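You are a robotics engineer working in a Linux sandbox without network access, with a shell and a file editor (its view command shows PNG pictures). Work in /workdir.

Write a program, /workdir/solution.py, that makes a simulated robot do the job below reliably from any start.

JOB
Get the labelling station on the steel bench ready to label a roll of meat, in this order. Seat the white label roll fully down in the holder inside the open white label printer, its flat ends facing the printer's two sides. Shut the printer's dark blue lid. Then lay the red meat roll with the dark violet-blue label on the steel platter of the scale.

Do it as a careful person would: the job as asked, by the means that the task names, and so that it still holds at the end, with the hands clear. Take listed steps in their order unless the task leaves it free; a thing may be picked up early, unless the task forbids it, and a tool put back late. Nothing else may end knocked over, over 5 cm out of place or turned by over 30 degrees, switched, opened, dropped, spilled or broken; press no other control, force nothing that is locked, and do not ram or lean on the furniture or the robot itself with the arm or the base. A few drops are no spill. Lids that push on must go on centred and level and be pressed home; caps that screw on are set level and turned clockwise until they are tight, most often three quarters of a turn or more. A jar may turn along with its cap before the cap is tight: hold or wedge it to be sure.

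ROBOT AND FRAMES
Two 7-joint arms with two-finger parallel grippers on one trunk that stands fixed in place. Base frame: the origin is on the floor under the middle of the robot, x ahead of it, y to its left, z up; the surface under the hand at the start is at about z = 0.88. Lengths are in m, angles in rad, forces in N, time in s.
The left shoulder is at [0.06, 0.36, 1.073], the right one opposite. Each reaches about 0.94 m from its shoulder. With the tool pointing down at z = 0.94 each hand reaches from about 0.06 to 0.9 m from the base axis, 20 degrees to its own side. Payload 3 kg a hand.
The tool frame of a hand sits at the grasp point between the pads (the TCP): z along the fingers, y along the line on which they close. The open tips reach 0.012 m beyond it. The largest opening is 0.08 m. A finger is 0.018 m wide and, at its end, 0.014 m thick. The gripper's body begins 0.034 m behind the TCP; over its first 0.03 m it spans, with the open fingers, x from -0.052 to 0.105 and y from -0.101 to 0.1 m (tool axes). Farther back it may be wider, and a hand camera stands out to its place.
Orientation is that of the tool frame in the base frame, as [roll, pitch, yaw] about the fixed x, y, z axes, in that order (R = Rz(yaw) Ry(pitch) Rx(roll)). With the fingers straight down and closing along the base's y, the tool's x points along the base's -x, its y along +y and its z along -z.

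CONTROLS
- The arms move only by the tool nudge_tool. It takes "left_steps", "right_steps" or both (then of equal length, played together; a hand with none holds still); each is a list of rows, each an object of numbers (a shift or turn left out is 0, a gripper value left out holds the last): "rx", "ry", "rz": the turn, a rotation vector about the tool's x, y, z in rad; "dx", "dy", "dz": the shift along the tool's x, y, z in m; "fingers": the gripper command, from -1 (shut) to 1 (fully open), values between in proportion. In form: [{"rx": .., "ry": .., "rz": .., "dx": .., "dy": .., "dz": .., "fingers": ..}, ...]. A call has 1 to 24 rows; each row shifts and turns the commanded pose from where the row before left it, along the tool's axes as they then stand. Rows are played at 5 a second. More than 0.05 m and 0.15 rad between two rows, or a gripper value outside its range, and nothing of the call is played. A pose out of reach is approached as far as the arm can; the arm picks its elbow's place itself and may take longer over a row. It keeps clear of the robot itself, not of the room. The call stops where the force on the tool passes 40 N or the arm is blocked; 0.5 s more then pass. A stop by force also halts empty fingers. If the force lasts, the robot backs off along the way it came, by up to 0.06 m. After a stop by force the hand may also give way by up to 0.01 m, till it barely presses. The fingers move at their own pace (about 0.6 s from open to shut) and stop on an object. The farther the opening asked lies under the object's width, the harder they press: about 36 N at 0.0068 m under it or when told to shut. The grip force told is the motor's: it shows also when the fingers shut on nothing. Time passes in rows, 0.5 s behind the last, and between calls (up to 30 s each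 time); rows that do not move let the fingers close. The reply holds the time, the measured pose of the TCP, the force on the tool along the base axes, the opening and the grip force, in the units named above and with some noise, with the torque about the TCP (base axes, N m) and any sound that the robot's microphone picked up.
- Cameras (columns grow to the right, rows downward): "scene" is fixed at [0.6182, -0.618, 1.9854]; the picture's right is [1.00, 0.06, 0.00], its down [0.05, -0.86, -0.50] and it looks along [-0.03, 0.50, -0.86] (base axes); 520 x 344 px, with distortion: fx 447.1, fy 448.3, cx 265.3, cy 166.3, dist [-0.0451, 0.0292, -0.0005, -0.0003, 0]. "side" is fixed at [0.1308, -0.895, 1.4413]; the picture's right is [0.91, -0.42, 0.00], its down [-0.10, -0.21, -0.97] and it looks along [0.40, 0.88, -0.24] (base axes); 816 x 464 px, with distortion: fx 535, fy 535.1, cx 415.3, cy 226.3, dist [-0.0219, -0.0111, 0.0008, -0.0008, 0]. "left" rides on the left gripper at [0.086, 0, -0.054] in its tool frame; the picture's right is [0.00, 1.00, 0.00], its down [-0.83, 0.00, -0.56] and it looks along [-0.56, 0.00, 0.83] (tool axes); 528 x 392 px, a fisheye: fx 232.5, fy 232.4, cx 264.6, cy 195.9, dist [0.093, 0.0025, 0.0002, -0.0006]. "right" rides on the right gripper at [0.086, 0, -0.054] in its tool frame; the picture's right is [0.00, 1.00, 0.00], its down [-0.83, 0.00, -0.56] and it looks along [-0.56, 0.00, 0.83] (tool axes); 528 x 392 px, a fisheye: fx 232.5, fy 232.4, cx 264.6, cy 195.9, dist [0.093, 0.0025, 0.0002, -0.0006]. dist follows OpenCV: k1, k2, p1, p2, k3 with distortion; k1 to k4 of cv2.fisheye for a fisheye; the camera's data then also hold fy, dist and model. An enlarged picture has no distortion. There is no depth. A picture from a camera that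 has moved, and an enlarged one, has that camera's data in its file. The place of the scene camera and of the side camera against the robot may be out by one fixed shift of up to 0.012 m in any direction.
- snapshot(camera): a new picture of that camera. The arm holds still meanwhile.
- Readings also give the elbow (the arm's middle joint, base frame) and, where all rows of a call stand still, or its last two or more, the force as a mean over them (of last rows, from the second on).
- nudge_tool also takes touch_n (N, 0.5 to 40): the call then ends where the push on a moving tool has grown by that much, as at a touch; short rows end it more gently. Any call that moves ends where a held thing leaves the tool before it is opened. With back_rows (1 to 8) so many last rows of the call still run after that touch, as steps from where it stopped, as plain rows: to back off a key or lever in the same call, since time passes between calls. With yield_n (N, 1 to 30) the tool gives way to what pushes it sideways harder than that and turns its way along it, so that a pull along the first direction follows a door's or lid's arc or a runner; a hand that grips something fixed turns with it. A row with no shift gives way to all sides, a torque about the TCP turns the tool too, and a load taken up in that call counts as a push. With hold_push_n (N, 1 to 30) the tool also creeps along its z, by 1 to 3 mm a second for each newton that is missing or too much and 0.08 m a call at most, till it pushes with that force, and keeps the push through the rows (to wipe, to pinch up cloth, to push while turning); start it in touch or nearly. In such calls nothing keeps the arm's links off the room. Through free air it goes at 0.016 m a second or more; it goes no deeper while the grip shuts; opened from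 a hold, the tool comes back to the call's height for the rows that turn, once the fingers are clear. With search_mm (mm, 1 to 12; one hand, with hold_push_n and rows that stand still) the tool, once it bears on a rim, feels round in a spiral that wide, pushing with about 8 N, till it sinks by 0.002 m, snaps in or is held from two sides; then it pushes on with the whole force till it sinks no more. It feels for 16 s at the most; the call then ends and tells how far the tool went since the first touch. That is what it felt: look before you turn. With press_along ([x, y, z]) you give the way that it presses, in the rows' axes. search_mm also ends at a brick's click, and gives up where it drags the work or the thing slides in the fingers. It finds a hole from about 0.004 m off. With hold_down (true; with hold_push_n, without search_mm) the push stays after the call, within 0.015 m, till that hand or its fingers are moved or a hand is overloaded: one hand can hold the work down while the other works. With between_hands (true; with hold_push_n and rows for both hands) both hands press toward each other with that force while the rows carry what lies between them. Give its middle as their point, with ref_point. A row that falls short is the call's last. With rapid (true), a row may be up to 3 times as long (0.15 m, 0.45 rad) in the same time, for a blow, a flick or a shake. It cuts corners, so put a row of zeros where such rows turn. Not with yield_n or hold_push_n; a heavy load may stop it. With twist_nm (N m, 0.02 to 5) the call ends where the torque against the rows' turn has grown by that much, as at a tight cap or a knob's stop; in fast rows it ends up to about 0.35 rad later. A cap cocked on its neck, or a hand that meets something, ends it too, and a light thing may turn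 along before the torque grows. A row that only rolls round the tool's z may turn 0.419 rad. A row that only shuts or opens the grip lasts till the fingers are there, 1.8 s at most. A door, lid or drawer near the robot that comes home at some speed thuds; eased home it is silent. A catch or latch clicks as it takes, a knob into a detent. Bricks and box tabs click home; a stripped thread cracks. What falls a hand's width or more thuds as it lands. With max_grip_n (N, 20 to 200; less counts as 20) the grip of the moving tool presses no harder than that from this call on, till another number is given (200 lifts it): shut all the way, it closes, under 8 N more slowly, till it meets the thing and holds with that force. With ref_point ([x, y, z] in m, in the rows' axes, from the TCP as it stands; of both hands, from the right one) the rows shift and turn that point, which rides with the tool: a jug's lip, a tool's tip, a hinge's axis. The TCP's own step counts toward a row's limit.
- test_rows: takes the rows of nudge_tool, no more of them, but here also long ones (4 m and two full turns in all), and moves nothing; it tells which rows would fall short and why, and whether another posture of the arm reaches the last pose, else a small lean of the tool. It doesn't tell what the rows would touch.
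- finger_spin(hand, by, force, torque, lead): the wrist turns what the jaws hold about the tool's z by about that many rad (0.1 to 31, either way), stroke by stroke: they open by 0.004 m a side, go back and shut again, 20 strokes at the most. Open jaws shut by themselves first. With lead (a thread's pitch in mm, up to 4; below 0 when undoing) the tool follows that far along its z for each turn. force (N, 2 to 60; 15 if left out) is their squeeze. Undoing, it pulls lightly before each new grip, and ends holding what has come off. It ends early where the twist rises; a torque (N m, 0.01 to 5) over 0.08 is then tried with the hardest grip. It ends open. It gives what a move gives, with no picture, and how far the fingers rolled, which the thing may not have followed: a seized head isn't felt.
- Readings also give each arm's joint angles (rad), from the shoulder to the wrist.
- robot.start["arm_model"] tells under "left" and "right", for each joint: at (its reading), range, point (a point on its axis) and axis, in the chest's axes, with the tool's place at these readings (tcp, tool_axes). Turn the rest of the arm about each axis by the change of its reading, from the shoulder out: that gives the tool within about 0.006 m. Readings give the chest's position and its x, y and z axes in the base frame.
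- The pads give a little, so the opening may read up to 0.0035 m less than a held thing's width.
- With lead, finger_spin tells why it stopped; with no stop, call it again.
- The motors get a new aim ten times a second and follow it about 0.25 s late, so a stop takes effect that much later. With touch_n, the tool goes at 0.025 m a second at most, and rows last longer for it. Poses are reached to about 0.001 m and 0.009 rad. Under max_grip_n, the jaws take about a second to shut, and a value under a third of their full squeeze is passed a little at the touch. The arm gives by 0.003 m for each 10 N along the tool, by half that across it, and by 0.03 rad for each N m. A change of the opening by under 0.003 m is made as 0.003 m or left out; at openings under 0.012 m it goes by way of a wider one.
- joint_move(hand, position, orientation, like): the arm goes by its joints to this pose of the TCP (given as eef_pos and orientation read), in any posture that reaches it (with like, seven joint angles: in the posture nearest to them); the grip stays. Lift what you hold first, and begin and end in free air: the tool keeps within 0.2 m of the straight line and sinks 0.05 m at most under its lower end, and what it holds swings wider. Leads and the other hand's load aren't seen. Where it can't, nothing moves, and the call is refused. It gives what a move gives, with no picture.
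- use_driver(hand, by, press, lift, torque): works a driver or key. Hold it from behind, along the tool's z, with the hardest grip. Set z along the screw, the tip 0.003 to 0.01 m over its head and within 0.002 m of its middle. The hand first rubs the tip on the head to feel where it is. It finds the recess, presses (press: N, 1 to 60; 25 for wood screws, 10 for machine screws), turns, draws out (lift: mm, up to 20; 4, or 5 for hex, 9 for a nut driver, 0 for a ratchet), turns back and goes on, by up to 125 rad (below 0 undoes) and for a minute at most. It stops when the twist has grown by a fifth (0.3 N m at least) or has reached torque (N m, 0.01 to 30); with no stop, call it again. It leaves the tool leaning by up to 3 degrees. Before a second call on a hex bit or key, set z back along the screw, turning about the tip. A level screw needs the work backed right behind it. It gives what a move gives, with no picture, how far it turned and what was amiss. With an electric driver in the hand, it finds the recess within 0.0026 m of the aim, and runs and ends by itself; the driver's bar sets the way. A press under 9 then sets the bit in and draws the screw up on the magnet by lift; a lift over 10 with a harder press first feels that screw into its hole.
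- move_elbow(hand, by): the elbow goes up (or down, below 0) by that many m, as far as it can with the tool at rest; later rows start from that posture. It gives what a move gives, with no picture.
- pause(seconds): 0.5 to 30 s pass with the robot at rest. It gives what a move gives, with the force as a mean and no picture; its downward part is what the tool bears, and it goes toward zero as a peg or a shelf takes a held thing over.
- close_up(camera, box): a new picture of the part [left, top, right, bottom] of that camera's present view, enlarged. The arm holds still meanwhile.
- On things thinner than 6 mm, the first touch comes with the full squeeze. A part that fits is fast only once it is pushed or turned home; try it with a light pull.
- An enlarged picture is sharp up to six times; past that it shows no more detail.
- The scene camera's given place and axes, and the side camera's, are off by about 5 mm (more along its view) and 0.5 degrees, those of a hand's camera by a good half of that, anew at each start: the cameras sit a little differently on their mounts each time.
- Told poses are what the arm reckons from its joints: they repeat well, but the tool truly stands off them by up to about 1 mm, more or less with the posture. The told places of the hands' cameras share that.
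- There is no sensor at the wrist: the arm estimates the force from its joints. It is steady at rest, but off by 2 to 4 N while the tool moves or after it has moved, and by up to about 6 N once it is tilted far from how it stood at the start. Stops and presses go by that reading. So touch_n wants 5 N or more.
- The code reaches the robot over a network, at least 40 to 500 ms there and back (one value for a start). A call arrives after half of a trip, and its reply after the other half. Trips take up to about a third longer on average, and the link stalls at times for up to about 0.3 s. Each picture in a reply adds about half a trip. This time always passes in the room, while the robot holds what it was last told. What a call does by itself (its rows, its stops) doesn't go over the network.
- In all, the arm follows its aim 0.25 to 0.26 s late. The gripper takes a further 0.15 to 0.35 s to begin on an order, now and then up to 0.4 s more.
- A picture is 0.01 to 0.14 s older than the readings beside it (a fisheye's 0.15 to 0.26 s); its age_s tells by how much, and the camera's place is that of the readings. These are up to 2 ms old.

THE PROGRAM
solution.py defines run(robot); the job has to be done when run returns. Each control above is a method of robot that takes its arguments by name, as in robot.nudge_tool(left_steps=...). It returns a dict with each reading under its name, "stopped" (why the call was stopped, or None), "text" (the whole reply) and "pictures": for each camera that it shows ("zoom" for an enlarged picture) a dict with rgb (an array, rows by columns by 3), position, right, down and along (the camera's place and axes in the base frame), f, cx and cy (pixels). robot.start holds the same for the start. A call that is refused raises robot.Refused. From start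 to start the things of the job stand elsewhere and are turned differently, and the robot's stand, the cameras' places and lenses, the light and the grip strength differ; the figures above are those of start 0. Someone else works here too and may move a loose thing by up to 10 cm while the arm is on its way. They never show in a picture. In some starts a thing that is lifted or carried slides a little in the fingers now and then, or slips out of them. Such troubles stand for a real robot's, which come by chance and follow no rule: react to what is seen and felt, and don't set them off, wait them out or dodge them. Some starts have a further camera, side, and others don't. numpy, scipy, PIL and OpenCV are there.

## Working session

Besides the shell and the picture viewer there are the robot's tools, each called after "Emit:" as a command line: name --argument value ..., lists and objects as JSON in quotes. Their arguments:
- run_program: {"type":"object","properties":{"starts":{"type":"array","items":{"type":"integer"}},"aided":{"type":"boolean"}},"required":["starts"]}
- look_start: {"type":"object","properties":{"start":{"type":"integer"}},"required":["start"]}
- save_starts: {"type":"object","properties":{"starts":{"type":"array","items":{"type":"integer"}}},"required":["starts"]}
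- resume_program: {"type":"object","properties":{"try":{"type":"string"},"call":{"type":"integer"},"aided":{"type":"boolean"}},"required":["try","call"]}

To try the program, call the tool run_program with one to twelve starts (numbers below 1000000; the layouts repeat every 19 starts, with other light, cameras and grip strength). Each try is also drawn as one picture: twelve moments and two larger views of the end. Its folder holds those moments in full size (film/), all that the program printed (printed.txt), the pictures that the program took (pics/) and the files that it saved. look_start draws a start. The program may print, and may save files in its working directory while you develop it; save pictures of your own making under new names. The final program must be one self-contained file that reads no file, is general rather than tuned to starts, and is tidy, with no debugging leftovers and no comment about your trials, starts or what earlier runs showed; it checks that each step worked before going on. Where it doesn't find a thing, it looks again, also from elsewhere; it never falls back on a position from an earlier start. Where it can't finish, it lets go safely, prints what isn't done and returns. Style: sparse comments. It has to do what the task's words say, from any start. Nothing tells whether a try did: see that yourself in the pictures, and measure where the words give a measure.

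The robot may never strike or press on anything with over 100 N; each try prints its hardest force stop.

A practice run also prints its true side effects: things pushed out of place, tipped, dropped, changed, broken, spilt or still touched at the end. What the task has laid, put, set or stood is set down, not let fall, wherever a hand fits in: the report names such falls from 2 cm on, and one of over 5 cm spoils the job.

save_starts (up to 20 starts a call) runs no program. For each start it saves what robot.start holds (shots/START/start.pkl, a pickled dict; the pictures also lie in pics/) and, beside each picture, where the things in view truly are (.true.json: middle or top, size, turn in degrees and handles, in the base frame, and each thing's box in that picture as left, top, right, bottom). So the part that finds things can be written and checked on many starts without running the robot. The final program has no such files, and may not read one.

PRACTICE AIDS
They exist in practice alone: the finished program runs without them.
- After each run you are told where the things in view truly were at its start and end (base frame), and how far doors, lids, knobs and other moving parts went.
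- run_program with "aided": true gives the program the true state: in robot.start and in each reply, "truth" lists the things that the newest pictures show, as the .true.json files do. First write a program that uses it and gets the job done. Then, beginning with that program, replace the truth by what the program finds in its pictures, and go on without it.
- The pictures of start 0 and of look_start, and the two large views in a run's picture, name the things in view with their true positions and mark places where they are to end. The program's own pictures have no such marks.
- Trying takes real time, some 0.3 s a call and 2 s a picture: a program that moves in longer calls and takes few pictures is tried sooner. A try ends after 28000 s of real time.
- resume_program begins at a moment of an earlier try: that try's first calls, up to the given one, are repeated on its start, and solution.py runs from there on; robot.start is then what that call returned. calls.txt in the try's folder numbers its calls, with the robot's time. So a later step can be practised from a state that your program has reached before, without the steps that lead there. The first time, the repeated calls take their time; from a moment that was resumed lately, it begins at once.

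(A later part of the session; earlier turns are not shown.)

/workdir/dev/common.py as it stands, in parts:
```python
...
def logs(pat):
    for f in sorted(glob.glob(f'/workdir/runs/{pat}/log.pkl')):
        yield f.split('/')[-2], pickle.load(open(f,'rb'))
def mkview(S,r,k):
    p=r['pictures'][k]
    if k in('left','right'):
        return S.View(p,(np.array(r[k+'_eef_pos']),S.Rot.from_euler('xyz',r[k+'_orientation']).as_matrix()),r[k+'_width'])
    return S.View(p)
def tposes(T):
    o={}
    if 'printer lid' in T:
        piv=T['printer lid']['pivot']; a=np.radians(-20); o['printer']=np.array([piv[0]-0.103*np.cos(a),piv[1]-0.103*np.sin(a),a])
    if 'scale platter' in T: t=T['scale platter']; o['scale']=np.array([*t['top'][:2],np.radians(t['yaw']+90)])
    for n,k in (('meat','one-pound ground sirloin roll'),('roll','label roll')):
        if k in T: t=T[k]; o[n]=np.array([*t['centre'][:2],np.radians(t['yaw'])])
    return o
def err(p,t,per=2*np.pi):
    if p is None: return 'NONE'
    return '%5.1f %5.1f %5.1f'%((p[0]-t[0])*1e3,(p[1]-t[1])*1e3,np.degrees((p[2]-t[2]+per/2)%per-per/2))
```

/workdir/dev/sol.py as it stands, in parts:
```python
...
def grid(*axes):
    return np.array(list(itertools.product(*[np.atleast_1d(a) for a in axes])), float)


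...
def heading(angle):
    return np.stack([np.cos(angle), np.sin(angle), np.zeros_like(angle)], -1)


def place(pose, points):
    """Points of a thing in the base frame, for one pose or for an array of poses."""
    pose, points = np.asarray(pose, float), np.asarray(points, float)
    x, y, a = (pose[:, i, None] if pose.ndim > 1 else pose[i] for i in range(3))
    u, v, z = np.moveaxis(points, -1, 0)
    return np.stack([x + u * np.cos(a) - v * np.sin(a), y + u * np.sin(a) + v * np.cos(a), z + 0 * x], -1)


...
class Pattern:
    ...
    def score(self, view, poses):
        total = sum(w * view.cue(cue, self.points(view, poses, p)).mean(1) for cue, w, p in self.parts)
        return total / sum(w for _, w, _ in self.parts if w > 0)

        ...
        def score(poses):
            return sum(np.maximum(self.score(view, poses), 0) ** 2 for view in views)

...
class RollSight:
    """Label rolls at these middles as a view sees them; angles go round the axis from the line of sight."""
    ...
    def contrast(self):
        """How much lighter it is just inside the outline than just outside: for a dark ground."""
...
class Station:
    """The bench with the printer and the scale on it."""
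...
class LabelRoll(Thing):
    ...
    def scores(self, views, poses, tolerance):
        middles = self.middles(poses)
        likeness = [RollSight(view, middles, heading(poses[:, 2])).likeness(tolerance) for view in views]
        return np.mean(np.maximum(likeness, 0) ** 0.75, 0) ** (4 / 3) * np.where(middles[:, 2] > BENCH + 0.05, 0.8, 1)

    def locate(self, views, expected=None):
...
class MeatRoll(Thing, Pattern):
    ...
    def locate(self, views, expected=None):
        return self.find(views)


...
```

Emit:
run_program --starts '[106,107,108,109,110,112,113,103]'

```text
start 106: the program ran to its end; ended at 183 s after 109 calls; force stops 1, the hardest at 40 N; side effects: none; picture: runs/010_start106/film.png
truly, at the start (base frame, m): label roll middle [0.379, 0.001, 0.923], turned 132.0 degrees; label bay top [0.567, -0.228, 0.911], turned -110.0 degrees; printer lid middle [0.695, -0.275, 1.131], turned to 105.0 degrees (shut 0.0, open 105.0); one-pound ground sirloin roll middle [0.426, 0.249, 0.911], turned -129.0 degrees; scale platter top [0.816, 0.121, 0.98], turned -90.0 degrees
truly, at the end (base frame, m): label roll middle [0.566, -0.228, 0.955], turned 70.0 degrees; printer lid middle [0.544, -0.22, 1.007], turned to 0.1 degrees (shut 0.0, open 105.0); one-pound ground sirloin roll middle [0.773, 0.143, 1.011], turned -92.0 degrees; scale platter top [0.816, 0.121, 0.98], turned -90.0 degrees; steak key middle [0.567, 0.146, 0.931], slid to -0.0 (shut 0.0, open 0.002); chuck key middle [0.567, 0.201, 0.931], slid to -0.0 (shut 0.0, open 0.002); tare key middle [0.567, 0.091, 0.931], slid to -0.0 (shut 0.0, open 0.002); beef key middle [0.567, 0.256, 0.931], slid to -0.0 (shut 0.0, open 0.002); sale key middle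 [0.567, 0.036, 0.931], slid to -0.0 (shut 0.0, open 0.002); label scale middle [0.75, 0.119, 0.93], turned -90.0 degrees; print key middle [0.567, -0.019, 0.931], slid to -0.0 (shut 0.0, open 0.002); scanner key middle [0.6, 0.377, 0.911], slid to -0.0 (shut 0.0, open 0.002); date scanner middle [0.62, 0.38, 0.896], turned -82.0 degrees; bottle cap middle [0.65, -0.67, 1.054], turned -90.0 degrees; thermometer key middle [0.598, 0.482, 0.913], slid to -0.0 (shut 0.0, open 0.002); lid release middle [0.429, -0.259, 0.997], turned to -0.0 degrees (shut 0.0, open 14.0)
truly, parts that move: printer lid turns from 0 (shut) to 105 (open) degrees: 105 at the start, 0.1 to 105 on the way, 0.1 at the end; beef key slides from 0 (shut) to 2 (open) mm: -0 at the start, -0 to -0 on the way, -0 at the end; chuck key slides from 0 (shut) to 2 (open) mm: -0 at the start, -0 to -0 on the way, -0 at the end; steak key slides from 0 (shut) to 2 (open) mm: -0 at the start, -0 to -0 on the way, -0 at the end; lid release turns from 0 (shut) to 14 (open) degrees: -0 at the start, -0 to 5.2 on the way, -0 at the end; lid spring pin slides from -1 (shut) to 7 (open) mm: 7 at the start, 0.3 to 7 on the way, 0.3 at the end; print key slides from 0 (shut) to 2 (open) mm: -0 at the start, -0 to -0 on the way, -0 at the end; sale key slides from 0 (shut) to 2 (open) mm: -0 at the start, -0 to -0 on the way, -0 at the end
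well [ 0.5654 -0.2283  5.9374] 360.2 0.98
  labe 3 [3.790e-01 1.000e-03 2.288e+00] 0.82 
  labe 1 [3.790e-01 1.000e-03 2.298e+00] 0.60 
  labe 1 [3.800e-01 2.000e-03 2.318e+00] 0.76 
51 stop touch [ 0.567 -0.228  0.982]
63 stop stopped in row 7 (right hand): the force on the tool passed its limit at 40 N (the readings are from after the stop); the commanded pose is now the measured one [ 0.454 -0.188  1.026]
63 heard click
  meat 3 [0.432 0.245 4.034] 0.94 
  meat 1 [0.422 0.247 4.024] 0.85 
  meat 1 [0.423 0.248 4.058] 0.73 
100 stop touch [0.772 0.141 1.014]
  meat 1 [0.778 0.14  4.688] 0.90 
  meat 1 [0.778 0.141 4.706] 0.90 
all done

start 107: the program ran to its end; ended at 157 s after 109 calls; force stops 0; side effects: none; picture: runs/010_start107/film.png
truly, at the start (base frame, m): label roll middle [0.395, 0.054, 0.923], turned 173.0 degrees; label bay top [0.517, -0.178, 0.911], turned -110.0 degrees; printer lid middle [0.645, -0.225, 1.131], turned to 105.0 degrees (shut 0.0, open 105.0); one-pound ground sirloin roll middle [0.317, 0.298, 0.911], turned -133.0 degrees; scale platter top [0.766, 0.171, 0.98], turned -90.0 degrees; lid release middle [0.379, -0.209, 0.997], turned to -0.0 degrees (shut 0.0, open 14.0)
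truly, at the end (base frame, m): label roll middle [0.515, -0.179, 0.956], turned 70.0 degrees; label bay top [0.517, -0.178, 0.911], turned -110.0 degrees; printer lid middle [0.494, -0.17, 1.007], turned to 0.1 degrees (shut 0.0, open 105.0); one-pound ground sirloin roll middle [0.76, 0.169, 1.011], turned -91.0 degrees; scale platter top [0.766, 0.171, 0.98], turned -90.0 degrees; label scale middle [0.7, 0.169, 0.93], turned -90.0 degrees; steak key middle [0.517, 0.196, 0.931], slid to -0.0 (shut 0.0, open 0.002); chuck key middle [0.517, 0.251, 0.931], slid to -0.0 (shut 0.0, open 0.002); tare key middle [0.517, 0.141, 0.931], slid to -0.0 (shut 0.0, open 0.002); beef key middle [0.517, 0.306, 0.931], slid to -0.0 (shut 0.0, open 0.002); sale key middle [0.517, 0.086, 0.931], slid to -0.0 (shut 0.0, open 0.002); print key middle [0.517, 0.031, 0.931], slid to -0.0 (shut 0.0, open 0.002); bottle cap middle [0.6, -0.62, 1.054], turned -90.0 degrees; scanner key middle [0.55, 0.427, 0.911], slid to -0.0 (shut 0.0, open 0.002); date scanner middle [0.57, 0.43, 0.896], turned -82.0 degrees; sanitizer bottle middle [0.6, -0.62, 0.964], turned -90.0 degrees
truly, parts that move: printer lid turns from 0 (shut) to 105 (open) degrees: 105 at the start, 0 to 105 on the way, 0.1 at the end; lid release turns from 0 (shut) to 14 (open) degrees: -0 at the start, -0 to 5.1 on the way, -0 at the end; beef key slides from 0 (shut) to 2 (open) mm: -0 at the start, -0 to -0 on the way, -0 at the end; chuck key slides from 0 (shut) to 2 (open) mm: -0 at the start, -0 to -0 on the way, -0 at the end; steak key slides from 0 (shut) to 2 (open) mm: -0 at the start, -0 to -0 on the way, -0 at the end; tare key slides from 0 (shut) to 2 (open) mm: -0 at the start, -0 to -0 on the way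, -0 at the end; sale key slides from 0 (shut) to 2 (open) mm: -0 at the start, -0 to -0 on the way, -0 at the end; scanner key slides from 0 (shut) to 2 (open) mm: -0 at the start, -0 to -0 on the way, -0 at the end
well [ 0.5167 -0.1783  5.9396] 360.3 1.00
  labe 3 [0.397 0.055 3.048] 0.96 
  labe 1 [0.397 0.055 3.018] 0.56 
  labe 1 [0.396 0.056 3.018] 0.79 
51 stop touch [ 0.518 -0.178  0.983]
63 stop touch [ 0.405 -0.14   1.026]
63 heard click
  meat 3 [0.317 0.293 3.964] 0.92 
grip left [ 0.  -0.3  0. ]
  meat 1 [0.315 0.304 3.964] 0.85 
  meat 1 [0.315 0.301 3.951] 0.78 
100 stop touch [0.766 0.17  1.017]
  meat 1 [0.759 0.166 4.722] 0.91 
  meat 1 [0.759 0.166 4.699] 0.92 
all done

start 108: the program ran to its end; ended at 199 s after 111 calls; force stops 0; side effects: none; picture: runs/010_start108/film.png
truly, at the start (base frame, m): label roll middle [0.291, 0.043, 0.923], turned 98.0 degrees; label bay top [0.517, -0.178, 0.911], turned -110.0 degrees; printer lid middle [0.645, -0.225, 1.131], turned to 105.0 degrees (shut 0.0, open 105.0); one-pound ground sirloin roll middle [0.38, 0.434, 0.911], turned -89.0 degrees; scale platter top [0.766, 0.171, 0.98], turned -90.0 degrees
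truly, at the end (base frame, m): label roll middle [0.515, -0.178, 0.956], turned -110.0 degrees; label bay top [0.517, -0.178, 0.911], turned -110.0 degrees; printer lid middle [0.494, -0.17, 1.007], turned to 0.1 degrees (shut 0.0, open 105.0); one-pound ground sirloin roll middle [0.771, 0.173, 1.011], turned -88.0 degrees; scale platter top [0.766, 0.171, 0.98], turned -90.0 degrees; label scale middle [0.7, 0.169, 0.93], turned -90.0 degrees; steak key middle [0.517, 0.196, 0.931], slid to -0.0 (shut 0.0, open 0.002); chuck key middle [0.517, 0.251, 0.931], slid to -0.0 (shut 0.0, open 0.002); tare key middle [0.517, 0.141, 0.931], slid to -0.0 (shut 0.0, open 0.002); beef key middle [0.517, 0.306, 0.931], slid to -0.0 (shut 0.0, open 0.002); sale key middle [0.517, 0.086, 0.931], slid to -0.0 (shut 0.0, open 0.002); print key middle [0.517, 0.031, 0.931], slid to -0.0 (shut 0.0, open 0.002); bottle cap middle [0.6, -0.62, 1.054], turned -90.0 degrees; scanner key middle [0.55, 0.427, 0.911], slid to -0.0 (shut 0.0, open 0.002); date scanner middle [0.57, 0.43, 0.896], turned -82.0 degrees; sanitizer bottle middle [0.6, -0.62, 0.964], turned -90.0 degrees
truly, parts that move: printer lid turns from 0 (shut) to 105 (open) degrees: 105 at the start, 0 to 105 on the way, 0.1 at the end; beef key slides from 0 (shut) to 2 (open) mm: -0 at the start, -0 to -0 on the way, -0 at the end; chuck key slides from 0 (shut) to 2 (open) mm: -0 at the start, -0 to -0 on the way, -0 at the end; steak key slides from 0 (shut) to 2 (open) mm: -0 at the start, -0 to -0 on the way, -0 at the end; tare key slides from 0 (shut) to 2 (open) mm: -0 at the start, -0 to -0 on the way, -0 at the end; sale key slides from 0 (shut) to 2 (open) mm: -0 at the start, -0 to -0 on the way, -0 at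 the end; scanner key slides from 0 (shut) to 2 (open) mm: -0 at the start, -0 to -0 on the way, -0 at the end; lid spring pin slides from -1 (shut) to 7 (open) mm: 7 at the start, 0.1 to 7 on the way, 0.3 at the end
well [ 0.5164 -0.178   5.937 ] 360.2 1.00
  labe 3 [0.293 0.043 1.721] 0.95 
  labe 1 [0.297 0.044 1.741] 0.56 
  labe 1 [0.293 0.043 1.721] 0.61 
53 stop touch [ 0.516 -0.178  0.982]
65 stop touch [ 0.406 -0.139  1.026]
65 heard click
  meat 3 [0.383 0.436 4.736] 0.92 
  meat 1 [0.379 0.435 4.716] 0.83 
  meat 1 [0.38  0.437 4.672] 0.68 
102 stop touch [0.772 0.177 1.014]
  meat 1 [0.772 0.176 4.767] 0.88 
  meat 1 [0.772 0.176 4.753] 0.88 
all done

start 109: the program ran to its end; ended at 196 s after 109 calls; force stops 1, the hardest at 40 N; side effects: none; picture: runs/010_start109/film.png
truly, at the start (base frame, m): label roll middle [0.337, 0.11, 0.923], turned -118.0 degrees; label bay top [0.567, -0.128, 0.911], turned -110.0 degrees; printer lid middle [0.695, -0.175, 1.131], turned to 105.0 degrees (shut 0.0, open 105.0); one-pound ground sirloin roll middle [0.371, 0.275, 0.911], turned -92.0 degrees; scale platter top [0.812, 0.211, 0.98], turned -91.0 degrees
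truly, at the end (base frame, m): label roll middle [0.565, -0.129, 0.956], turned 71.0 degrees; printer lid middle [0.544, -0.12, 1.007], turned to 0.1 degrees (shut 0.0, open 105.0); one-pound ground sirloin roll middle [0.781, 0.214, 1.011], turned -92.0 degrees; scale platter top [0.812, 0.211, 0.98], turned -91.0 degrees; steak key middle [0.564, 0.241, 0.931], slid to -0.0 (shut 0.0, open 0.002); chuck key middle [0.565, 0.296, 0.931], slid to -0.0 (shut 0.0, open 0.002); tare key middle [0.562, 0.186, 0.931], slid to -0.0 (shut 0.0, open 0.002); beef key middle [0.566, 0.351, 0.931], slid to -0.0 (shut 0.0, open 0.002); sale key middle [0.561, 0.131, 0.931], slid to -0.0 (shut 0.0, open 0.002); label scale middle [0.746, 0.211, 0.93], turned -91.0 degrees; print key middle [0.56, 0.076, 0.931], slid to -0.0 (shut 0.0, open 0.002); scanner key middle [0.6, 0.477, 0.911], slid to -0.0 (shut 0.0, open 0.002); bottle cap middle [0.65, -0.57, 1.054], turned -90.0 degrees; date scanner middle [0.62, 0.48, 0.896], turned -82.0 degrees; thermometer key middle [0.598, 0.582, 0.913], slid to -0.0 (shut 0.0, open 0.002)
truly, parts that move: printer lid turns from 0 (shut) to 105 (open) degrees: 105 at the start, 0.1 to 105 on the way, 0.1 at the end; chuck key slides from 0 (shut) to 2 (open) mm: -0 at the start, -0 to -0 on the way, -0 at the end; steak key slides from 0 (shut) to 2 (open) mm: -0 at the start, -0 to -0 on the way, -0 at the end; beef key slides from 0 (shut) to 2 (open) mm: -0 at the start, -0 to -0 on the way, -0 at the end; tare key slides from 0 (shut) to 2 (open) mm: -0 at the start, -0 to -0 on the way, -0 at the end; sale key slides from 0 (shut) to 2 (open) mm: -0 at the start, -0 to -0 on the way, -0 at the end; lid release turns from 0 (shut) to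 14 (open) degrees: -0 at the start, -0 to 5.2 on the way, -0 at the end; print key slides from 0 (shut) to 2 (open) mm: -0 at the start, -0 to -0 on the way, -0 at the end
well [ 0.5655 -0.1292  5.9349] 360.0 1.00
  labe 3 [0.337 0.11  1.087] 0.93 
  labe 1 [0.337 0.108 1.081] 0.77 
  labe 1 [0.336 0.11  1.081] 0.85 
51 stop touch [ 0.567 -0.13   0.983]
63 stop stopped in row 6 (right hand): the force on the tool passed its limit at 40 N (the readings are from after the stop); the commanded pose is now the measured one [ 0.455 -0.089  1.026]
63 heard click
  meat 3 [0.372 0.278 4.661] 0.94 
  meat 1 [0.374 0.274 4.662] 0.93 
  meat 1 [0.373 0.272 4.662] 0.80 
100 stop touch [0.78  0.212 1.013]
  meat 1 [0.784 0.216 4.687] 0.91 
  meat 1 [0.784 0.216 4.687] 0.91 
all done

start 110: the program ran to its end; ended at 180 s after 109 calls; force stops 0; side effects: none; picture: runs/010_start110/film.png
truly, at the start (base frame, m): label roll middle [0.434, 0.003, 0.923], turned 174.0 degrees; label bay top [0.567, -0.178, 0.911], turned -110.0 degrees; printer lid middle [0.695, -0.225, 1.131], turned to 105.0 degrees (shut 0.0, open 105.0); one-pound ground sirloin roll middle [0.424, 0.326, 0.911], turned -40.0 degrees; scale platter top [0.816, 0.171, 0.98], turned -90.0 degrees; lid spring pin middle [0.461, -0.188, 1.001], slid to 0.007 (shut -0.001, open 0.007); lid release middle [0.429, -0.209, 0.997], turned to -0.0 degrees (shut 0.0, open 14.0)
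truly, at the end (base frame, m): label roll middle [0.562, -0.177, 0.956], turned 70.0 degrees; printer lid middle [0.544, -0.17, 1.007], turned to 0.1 degrees (shut 0.0, open 105.0); one-pound ground sirloin roll middle [0.787, 0.191, 1.011], turned -91.0 degrees; scale platter top [0.816, 0.171, 0.98], turned -90.0 degrees; steak key middle [0.567, 0.196, 0.931], slid to -0.0 (shut 0.0, open 0.002); chuck key middle [0.567, 0.251, 0.931], slid to -0.0 (shut 0.0, open 0.002); tare key middle [0.567, 0.141, 0.931], slid to -0.0 (shut 0.0, open 0.002); beef key middle [0.567, 0.306, 0.931], slid to -0.0 (shut 0.0, open 0.002); sale key middle [0.567, 0.086, 0.931], slid to -0.0 (shut 0.0, open 0.002); label scale middle [0.75, 0.169, 0.93], turned -90.0 degrees; print key middle [0.567, 0.031, 0.931], slid to -0.0 (shut 0.0, open 0.002); scanner key middle [0.6, 0.427, 0.911], slid to -0.0 (shut 0.0, open 0.002); date scanner middle [0.62, 0.43, 0.896], turned -82.0 degrees; bottle cap middle [0.65, -0.62, 1.054], turned -90.0 degrees; thermometer key middle [0.598, 0.532, 0.913], slid to -0.0 (shut 0.0, open 0.002); infrared thermometer middle [0.615, 0.53, 0.897], turned -96.0 degrees
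truly, parts that move: printer lid turns from 0 (shut) to 105 (open) degrees: 105 at the start, 0 to 105 on the way, 0.1 at the end; lid spring pin slides from -1 (shut) to 7 (open) mm: 7 at the start, 0 to 7 on the way, 0.3 at the end; lid release turns from 0 (shut) to 14 (open) degrees: -0 at the start, -0 to 5.1 on the way, -0 at the end; beef key slides from 0 (shut) to 2 (open) mm: -0 at the start, -0 to -0 on the way, -0 at the end; chuck key slides from 0 (shut) to 2 (open) mm: -0 at the start, -0 to -0 on the way, -0 at the end; steak key slides from 0 (shut) to 2 (open) mm: -0 at the start, -0 to -0 on the way, -0 at the end; tare key slides from 0 (shut) to 2 (open) mm: -0 at the start, -0 to -0 on the way, -0 at the end; print key slides from 0 (shut) to 2 (open) mm: -0 at the start, -0 to -0 on the way, -0 at the end
well [ 0.5658 -0.1774  5.94  ] 360.3 1.00
  labe 3 [4.340e-01 3.000e-03 3.028e+00] 1.11 
grip right [3.14 0.25 0.  ]
  labe 1 [ 0.434  0.004 -0.1  ] 0.82 
  labe 1 [0.433 0.004 3.042] 0.83 
51 stop touch [ 0.566 -0.177  0.983]
63 stop touch [ 0.454 -0.137  1.026]
63 heard click
  meat 3 [0.424 0.325 5.585] 0.93 
  meat 1 [0.424 0.328 5.545] 0.81 
  meat 1 [0.42  0.326 5.599] 0.70 
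100 stop touch [0.786 0.193 1.014]
  meat 1 [0.786 0.191 4.711] 0.87 
  meat 1 [0.786 0.191 4.712] 0.87 
all done

start 112: the program ran to its end; ended at 165 s after 109 calls; force stops 0; side effects: none; picture: runs/010_start112/film.png
truly, at the start (base frame, m): label roll middle [0.35, -0.058, 0.923], turned 135.0 degrees; label bay top [0.617, -0.228, 0.911], turned -110.0 degrees; printer lid middle [0.745, -0.275, 1.131], turned to 105.0 degrees (shut 0.0, open 105.0); one-pound ground sirloin roll middle [0.467, 0.273, 0.911], turned -176.0 degrees; scale platter top [0.866, 0.121, 0.98], turned -90.0 degrees
truly, at the end (base frame, m): label roll middle [0.617, -0.228, 0.956], turned 71.0 degrees; printer lid middle [0.594, -0.22, 1.007], turned to 0.1 degrees (shut 0.0, open 105.0); one-pound ground sirloin roll middle [0.778, 0.158, 1.011], turned 89.0 degrees; scale platter top [0.866, 0.121, 0.98], turned -90.0 degrees; steak key middle [0.617, 0.146, 0.931], slid to -0.0 (shut 0.0, open 0.002); chuck key middle [0.617, 0.201, 0.931], slid to -0.0 (shut 0.0, open 0.002); tare key middle [0.617, 0.091, 0.931], slid to -0.0 (shut 0.0, open 0.002); beef key middle [0.617, 0.256, 0.931], slid to -0.0 (shut 0.0, open 0.002); sale key middle [0.617, 0.036, 0.931], slid to -0.0 (shut 0.0, open 0.002); print key middle [0.617, -0.019, 0.931], slid to -0.0 (shut 0.0, open 0.002); label scale middle [0.8, 0.119, 0.93], turned -90.0 degrees; scanner key middle [0.65, 0.377, 0.911], slid to -0.0 (shut 0.0, open 0.002); date scanner middle [0.67, 0.38, 0.896], turned -82.0 degrees; bottle cap middle [0.7, -0.67, 1.054], turned -90.0 degrees; thermometer key middle [0.648, 0.482, 0.913], slid to -0.0 (shut 0.0, open 0.002); infrared thermometer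 middle [0.665, 0.48, 0.897], turned -96.0 degrees
truly, parts that move: printer lid turns from 0 (shut) to 105 (open) degrees: 105 at the start, 0 to 105 on the way, 0.1 at the end; beef key slides from 0 (shut) to 2 (open) mm: -0 at the start, -0 to -0 on the way, -0 at the end; lid release turns from 0 (shut) to 14 (open) degrees: -0 at the start, -0 to 5.2 on the way, -0 at the end; print key slides from 0 (shut) to 2 (open) mm: -0 at the start, -0 to -0 on the way, -0 at the end; sale key slides from 0 (shut) to 2 (open) mm: -0 at the start, -0 to -0 on the way, -0 at the end; tare key slides from 0 (shut) to 2 (open) mm: -0 at the start, -0 to -0 on the way, -0 at the end; right drawer slides from 0 (shut) to 400 (open) mm: 0 at the start, 0 to 0 on the way, 0 at the end; steak key slides from 0 (shut) to 2 (open) mm: -0 at the start, -0 to -0 on the way, -0 at the end
well [ 0.6165 -0.2273  5.937 ] 360.2 1.00
  labe 3 [ 0.351 -0.057  2.366] 0.77 
  labe 1 [ 0.352 -0.056  2.376] 0.51 
  labe 1 [ 0.351 -0.056  2.346] 0.86 
51 stop touch [ 0.619 -0.228  0.983]
63 stop touch [ 0.506 -0.188  1.027]
63 heard click
  meat 3 [0.462 0.27  3.215] 0.89 
  meat 1 [0.463 0.271 3.216] 0.88 
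  meat 1 [0.462 0.271 3.212] 0.76 
100 stop touch [0.778 0.165 1.014]
  meat 1 [0.78  0.153 1.564] 0.72 
  meat 1 [0.78  0.153 1.564] 0.72 
all done

start 113: the program ran to its end; ended at 183 s after 109 calls; force stops 0; side effects: none; picture: runs/010_start113/film.png
truly, at the start (base frame, m): label roll middle [0.44, 0.066, 0.923], turned 80.0 degrees; label bay top [0.567, -0.228, 0.911], turned -110.0 degrees; printer lid middle [0.695, -0.275, 1.131], turned to 105.0 degrees (shut 0.0, open 105.0); one-pound ground sirloin roll middle [0.323, 0.258, 0.911], turned 142.0 degrees; scale platter top [0.838, 0.12, 0.98], turned -84.0 degrees; lid release middle [0.429, -0.259, 0.997], turned to -0.0 degrees (shut 0.0, open 14.0)
truly, at the end (base frame, m): label roll middle [0.565, -0.229, 0.955], turned -110.0 degrees; printer lid middle [0.544, -0.22, 1.007], turned to 0.1 degrees (shut 0.0, open 105.0); one-pound ground sirloin roll middle [0.755, 0.137, 1.011], turned 97.0 degrees; scale platter top [0.838, 0.12, 0.98], turned -84.0 degrees; chuck key middle [0.581, 0.172, 0.931], slid to -0.0 (shut 0.0, open 0.002); steak key middle [0.587, 0.117, 0.931], slid to -0.0 (shut 0.0, open 0.002); beef key middle [0.575, 0.226, 0.931], slid to -0.0 (shut 0.0, open 0.002); tare key middle [0.593, 0.062, 0.931], slid to -0.0 (shut 0.0, open 0.002); sale key middle [0.6, 0.008, 0.931], slid to -0.0 (shut 0.0, open 0.002); label scale middle [0.772, 0.111, 0.93], turned -84.0 degrees; print key middle [0.606, -0.047, 0.931], slid to -0.0 (shut 0.0, open 0.002); scanner key middle [0.6, 0.377, 0.911], slid to -0.0 (shut 0.0, open 0.002); date scanner middle [0.62, 0.38, 0.896], turned -82.0 degrees; bottle cap middle [0.65, -0.67, 1.054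], turned -90.0 degrees; thermometer key middle [0.598, 0.482, 0.913], slid to -0.0 (shut 0.0, open 0.002); infrared thermometer middle [0.615, 0.48, 0.897], turned -96.0 degrees
truly, parts that move: printer lid turns from 0 (shut) to 105 (open) degrees: 105 at the start, 0.1 to 105 on the way, 0.1 at the end; lid release turns from 0 (shut) to 14 (open) degrees: -0 at the start, -0 to 5.2 on the way, -0 at the end; beef key slides from 0 (shut) to 2 (open) mm: -0 at the start, -0 to -0 on the way, -0 at the end; chuck key slides from 0 (shut) to 2 (open) mm: -0 at the start, -0 to -0 on the way, -0 at the end; lid spring pin slides from -1 (shut) to 7 (open) mm: 7 at the start, 0.3 to 7 on the way, 0.3 at the end; print key slides from 0 (shut) to 2 (open) mm: -0 at the start, -0 to -0 on the way, -0 at the end; sale key slides from 0 (shut) to 2 (open) mm: -0 at the start, -0 to -0 on the way, -0 at the end; tare key slides from 0 (shut) to 2 (open) mm: -0 at the start, -0 to -0 on the way, -0 at the end
well [ 0.5649 -0.2285 -0.3427] 0.4 0.99
  labe 3 [0.44  0.066 1.399] 0.91 
  labe 1 [0.437 0.066 1.429] 0.59 
  labe 1 [0.439 0.066 1.411] 0.71 
51 stop touch [ 0.567 -0.229  0.982]
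63 stop touch [ 0.454 -0.189  1.026]
63 heard click
  meat 3 [0.327 0.257 2.477] 0.88 
grip left [3.14 0.   0.12]
  meat 1 [0.325 0.256 2.453] 0.86 
  meat 1 [0.324 0.257 2.443] 0.73 
100 stop touch [0.756 0.135 1.016]
  meat 1 [0.762 0.136 1.734] 0.74 
  meat 1 [0.762 0.136 1.741] 0.74 
all done

start 103: the program ran to its end; ended at 172 s after 110 calls; force stops 0; side effects: none; picture: runs/010_start103/film.png
truly, at the start (base frame, m): label roll middle [0.399, 0.253, 0.923], turned 93.0 degrees; label bay top [0.567, -0.178, 0.911], turned -110.0 degrees; printer lid middle [0.695, -0.225, 1.131], turned to 105.0 degrees (shut 0.0, open 105.0); one-pound ground sirloin roll middle [0.335, 0.399, 0.911], turned -107.0 degrees; scale platter top [0.816, 0.171, 0.98], turned -90.0 degrees; lid release middle [0.429, -0.209, 0.997], turned to -0.0 degrees (shut 0.0, open 14.0)
truly, at the end (base frame, m): label roll middle [0.566, -0.179, 0.956], turned -110.0 degrees; printer lid middle [0.544, -0.17, 1.007], turned to 0.1 degrees (shut 0.0, open 105.0); one-pound ground sirloin roll middle [0.779, 0.188, 1.011], turned -91.0 degrees; scale platter top [0.816, 0.171, 0.98], turned -90.0 degrees; steak key middle [0.567, 0.196, 0.931], slid to -0.0 (shut 0.0, open 0.002); chuck key middle [0.567, 0.251, 0.931], slid to -0.0 (shut 0.0, open 0.002); tare key middle [0.567, 0.141, 0.931], slid to -0.0 (shut 0.0, open 0.002); beef key middle [0.567, 0.306, 0.931], slid to -0.0 (shut 0.0, open 0.002); sale key middle [0.567, 0.086, 0.931], slid to -0.0 (shut 0.0, open 0.002); label scale middle [0.75, 0.169, 0.93], turned -90.0 degrees; print key middle [0.567, 0.031, 0.931], slid to -0.0 (shut 0.0, open 0.002); scanner key middle [0.6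, 0.427, 0.911], slid to -0.0 (shut 0.0, open 0.002); bottle cap middle [0.65, -0.62, 1.054], turned -90.0 degrees; date scanner middle [0.62, 0.43, 0.896], turned -82.0 degrees; thermometer key middle [0.598, 0.532, 0.913], slid to -0.0 (shut 0.0, open 0.002)
truly, parts that move: printer lid turns from 0 (shut) to 105 (open) degrees: 105 at the start, 0.1 to 105 on the way, 0.1 at the end; lid release turns from 0 (shut) to 14 (open) degrees: -0 at the start, -0 to 4.5 on the way, -0 at the end; beef key slides from 0 (shut) to 2 (open) mm: -0 at the start, -0 to -0 on the way, -0 at the end; chuck key slides from 0 (shut) to 2 (open) mm: -0 at the start, -0 to -0 on the way, -0 at the end; steak key slides from 0 (shut) to 2 (open) mm: -0 at the start, -0 to -0 on the way, -0 at the end; tare key slides from 0 (shut) to 2 (open) mm: -0 at the start, -0 to -0 on the way, -0 at the end; lid spring pin slides from -1 (shut) to 7 (open) mm: 7 at the start, 0.3 to 7 on the way, 0.3 at the end; print key slides from 0 (shut) to 2 (open) mm: -0 at the start, -0 to -0 on the way, -0 at the end
well [ 0.5656 -0.1782  5.9415] 360.4 0.99
  labe 3 [0.398 0.253 1.621] 1.01 
  labe 1 [0.394 0.253 1.641] 0.73 
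  labe 1 [0.397 0.253 1.641] 0.75 
52 stop touch [ 0.568 -0.179  0.982]
64 stop touch [ 0.454 -0.138  1.026]
64 heard click
  meat 3 [0.334 0.397 4.393] 0.94 
grip left [ 0.  -0.3  0. ]
  meat 1 [0.338 0.399 4.387] 0.83 
  meat 1 [0.338 0.397 4.397] 0.78 
101 stop touch [0.782 0.189 1.017]
  meat 1 [0.78  0.189 4.706] 0.92 
  meat 1 [0.78  0.189 4.702] 0.94 
all done
```

View /workdir/runs/010_start112/film.png

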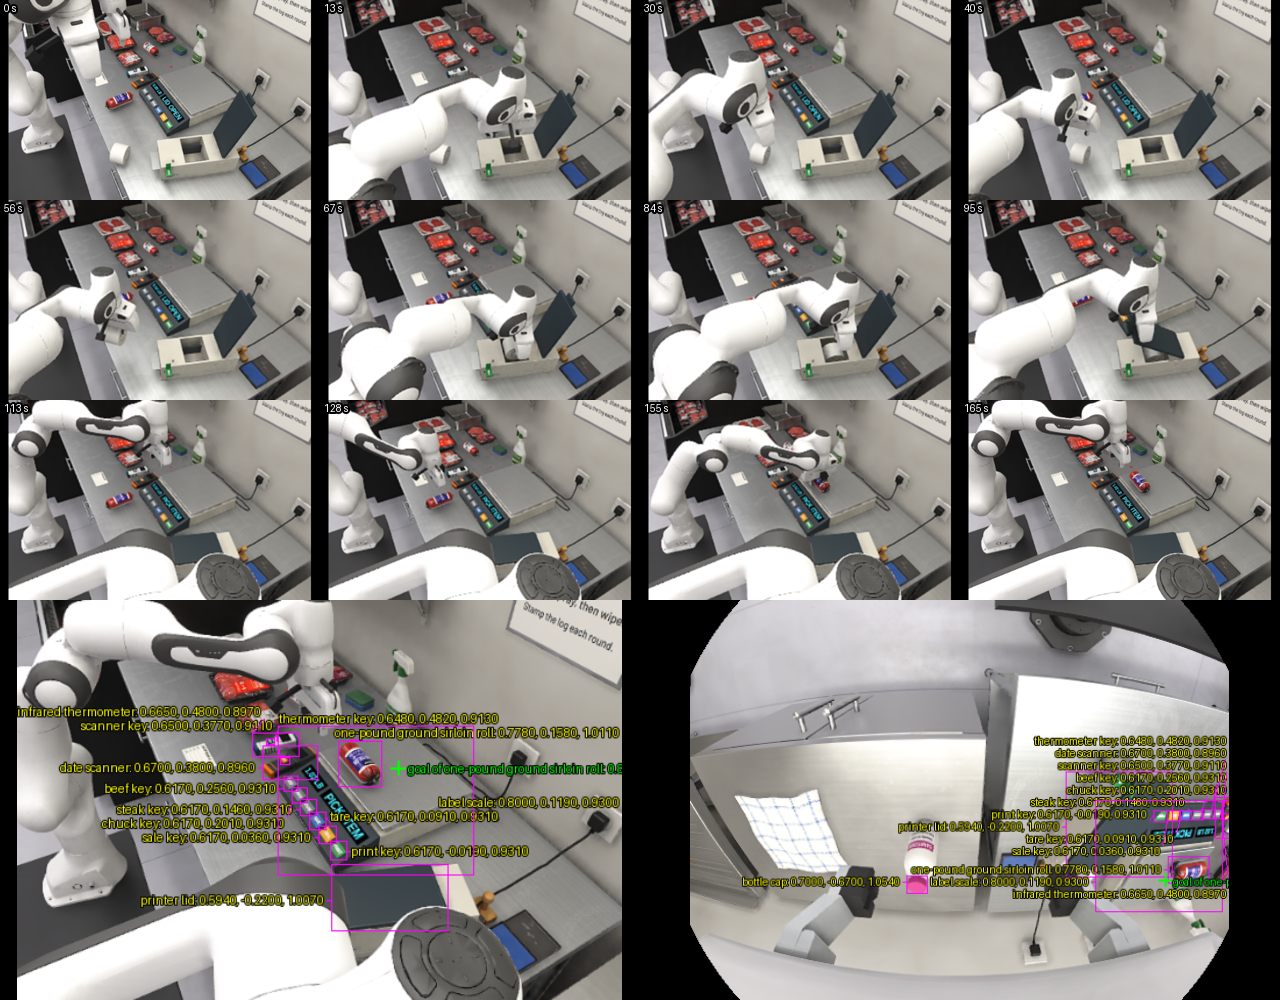

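```bash
cd /workdir && cat > dev/t10.py <<'EOF'
import sys,time; sys.path.insert(0,'/workdir/dev')
from common import *
from sol import *
import sol as S
for name,log in logs('00[67]*'):
    if len(log)<5: continue
    tp=tposes({t['name']:t for t in log[0][1]['truth']})
    st=Station(tp['printer'],tp['scale']); roll=LabelRoll(st); meat=MeatRoll(st); out=name[4:]
    for tag,r in log:
        k=list(r['pictures'])[0]
        T=tposes({t['name']:t for t in r['truth']})
        if tag in('r_at',):
            v=mkview(S,r,k); p=roll.locate([v],tp['roll']+[0.002,0.002,0.03]); out+=' |%s %.2f'%(err(p,tp['roll'],np.pi),roll.scores([v],(tp['roll'] if p is None else p)[None],.0015)[0])
        if tag in('m_at',) and 'meat' in T:
            v=mkview(S,r,k); p=meat.locate([v]); out+=' |%s %s %.2f'%(tag[2],err(p,T['meat'],np.pi),0 if p is None else meat.score(v,p[None])[0])
        if tag=='p_low':
            G=grid(np.arange(-0.008,0.0081,0.002),np.arange(-0.004,0.0041,0.001),np.arange(0.946,0.99,0.002))
            out+=' empty %.2f'%RollSight(mkview(S,r,k),place(tp['printer'],G),heading(tp['printer'][2:]+np.pi/2)).contrast().max()
    print(out)
EOF
python3 dev/t10.py
```

```text
start1 empty 0.12 |NONE 0.06 |a NONE 0.00
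start2 empty 0.12 | -1.5   0.0  -0.6 0.33 |a NONE 0.00
start3 empty 0.13 | -2.0  -8.0  -2.9 0.40 |a NONE 0.00
start10 empty 0.12 | -2.0  -0.5  -2.1 0.35 |a NONE 0.00
start4 empty 0.15 |NONE 0.15 |a NONE 0.00
start5 empty 0.13 |NONE 0.22 |a NONE 0.00
start6 empty 0.15 | -2.5   2.5   4.6 0.45 |a NONE 0.00
start7 empty 0.11 |  2.0  -2.5  -2.3 0.40 |a  -9.0  -6.0  -3.6 0.31
start8 empty 0.13 |NONE 0.23 |a NONE 0.00
start9 empty 0.12 | -7.5  -2.0   4.6 0.42 |a NONE 0.00
```

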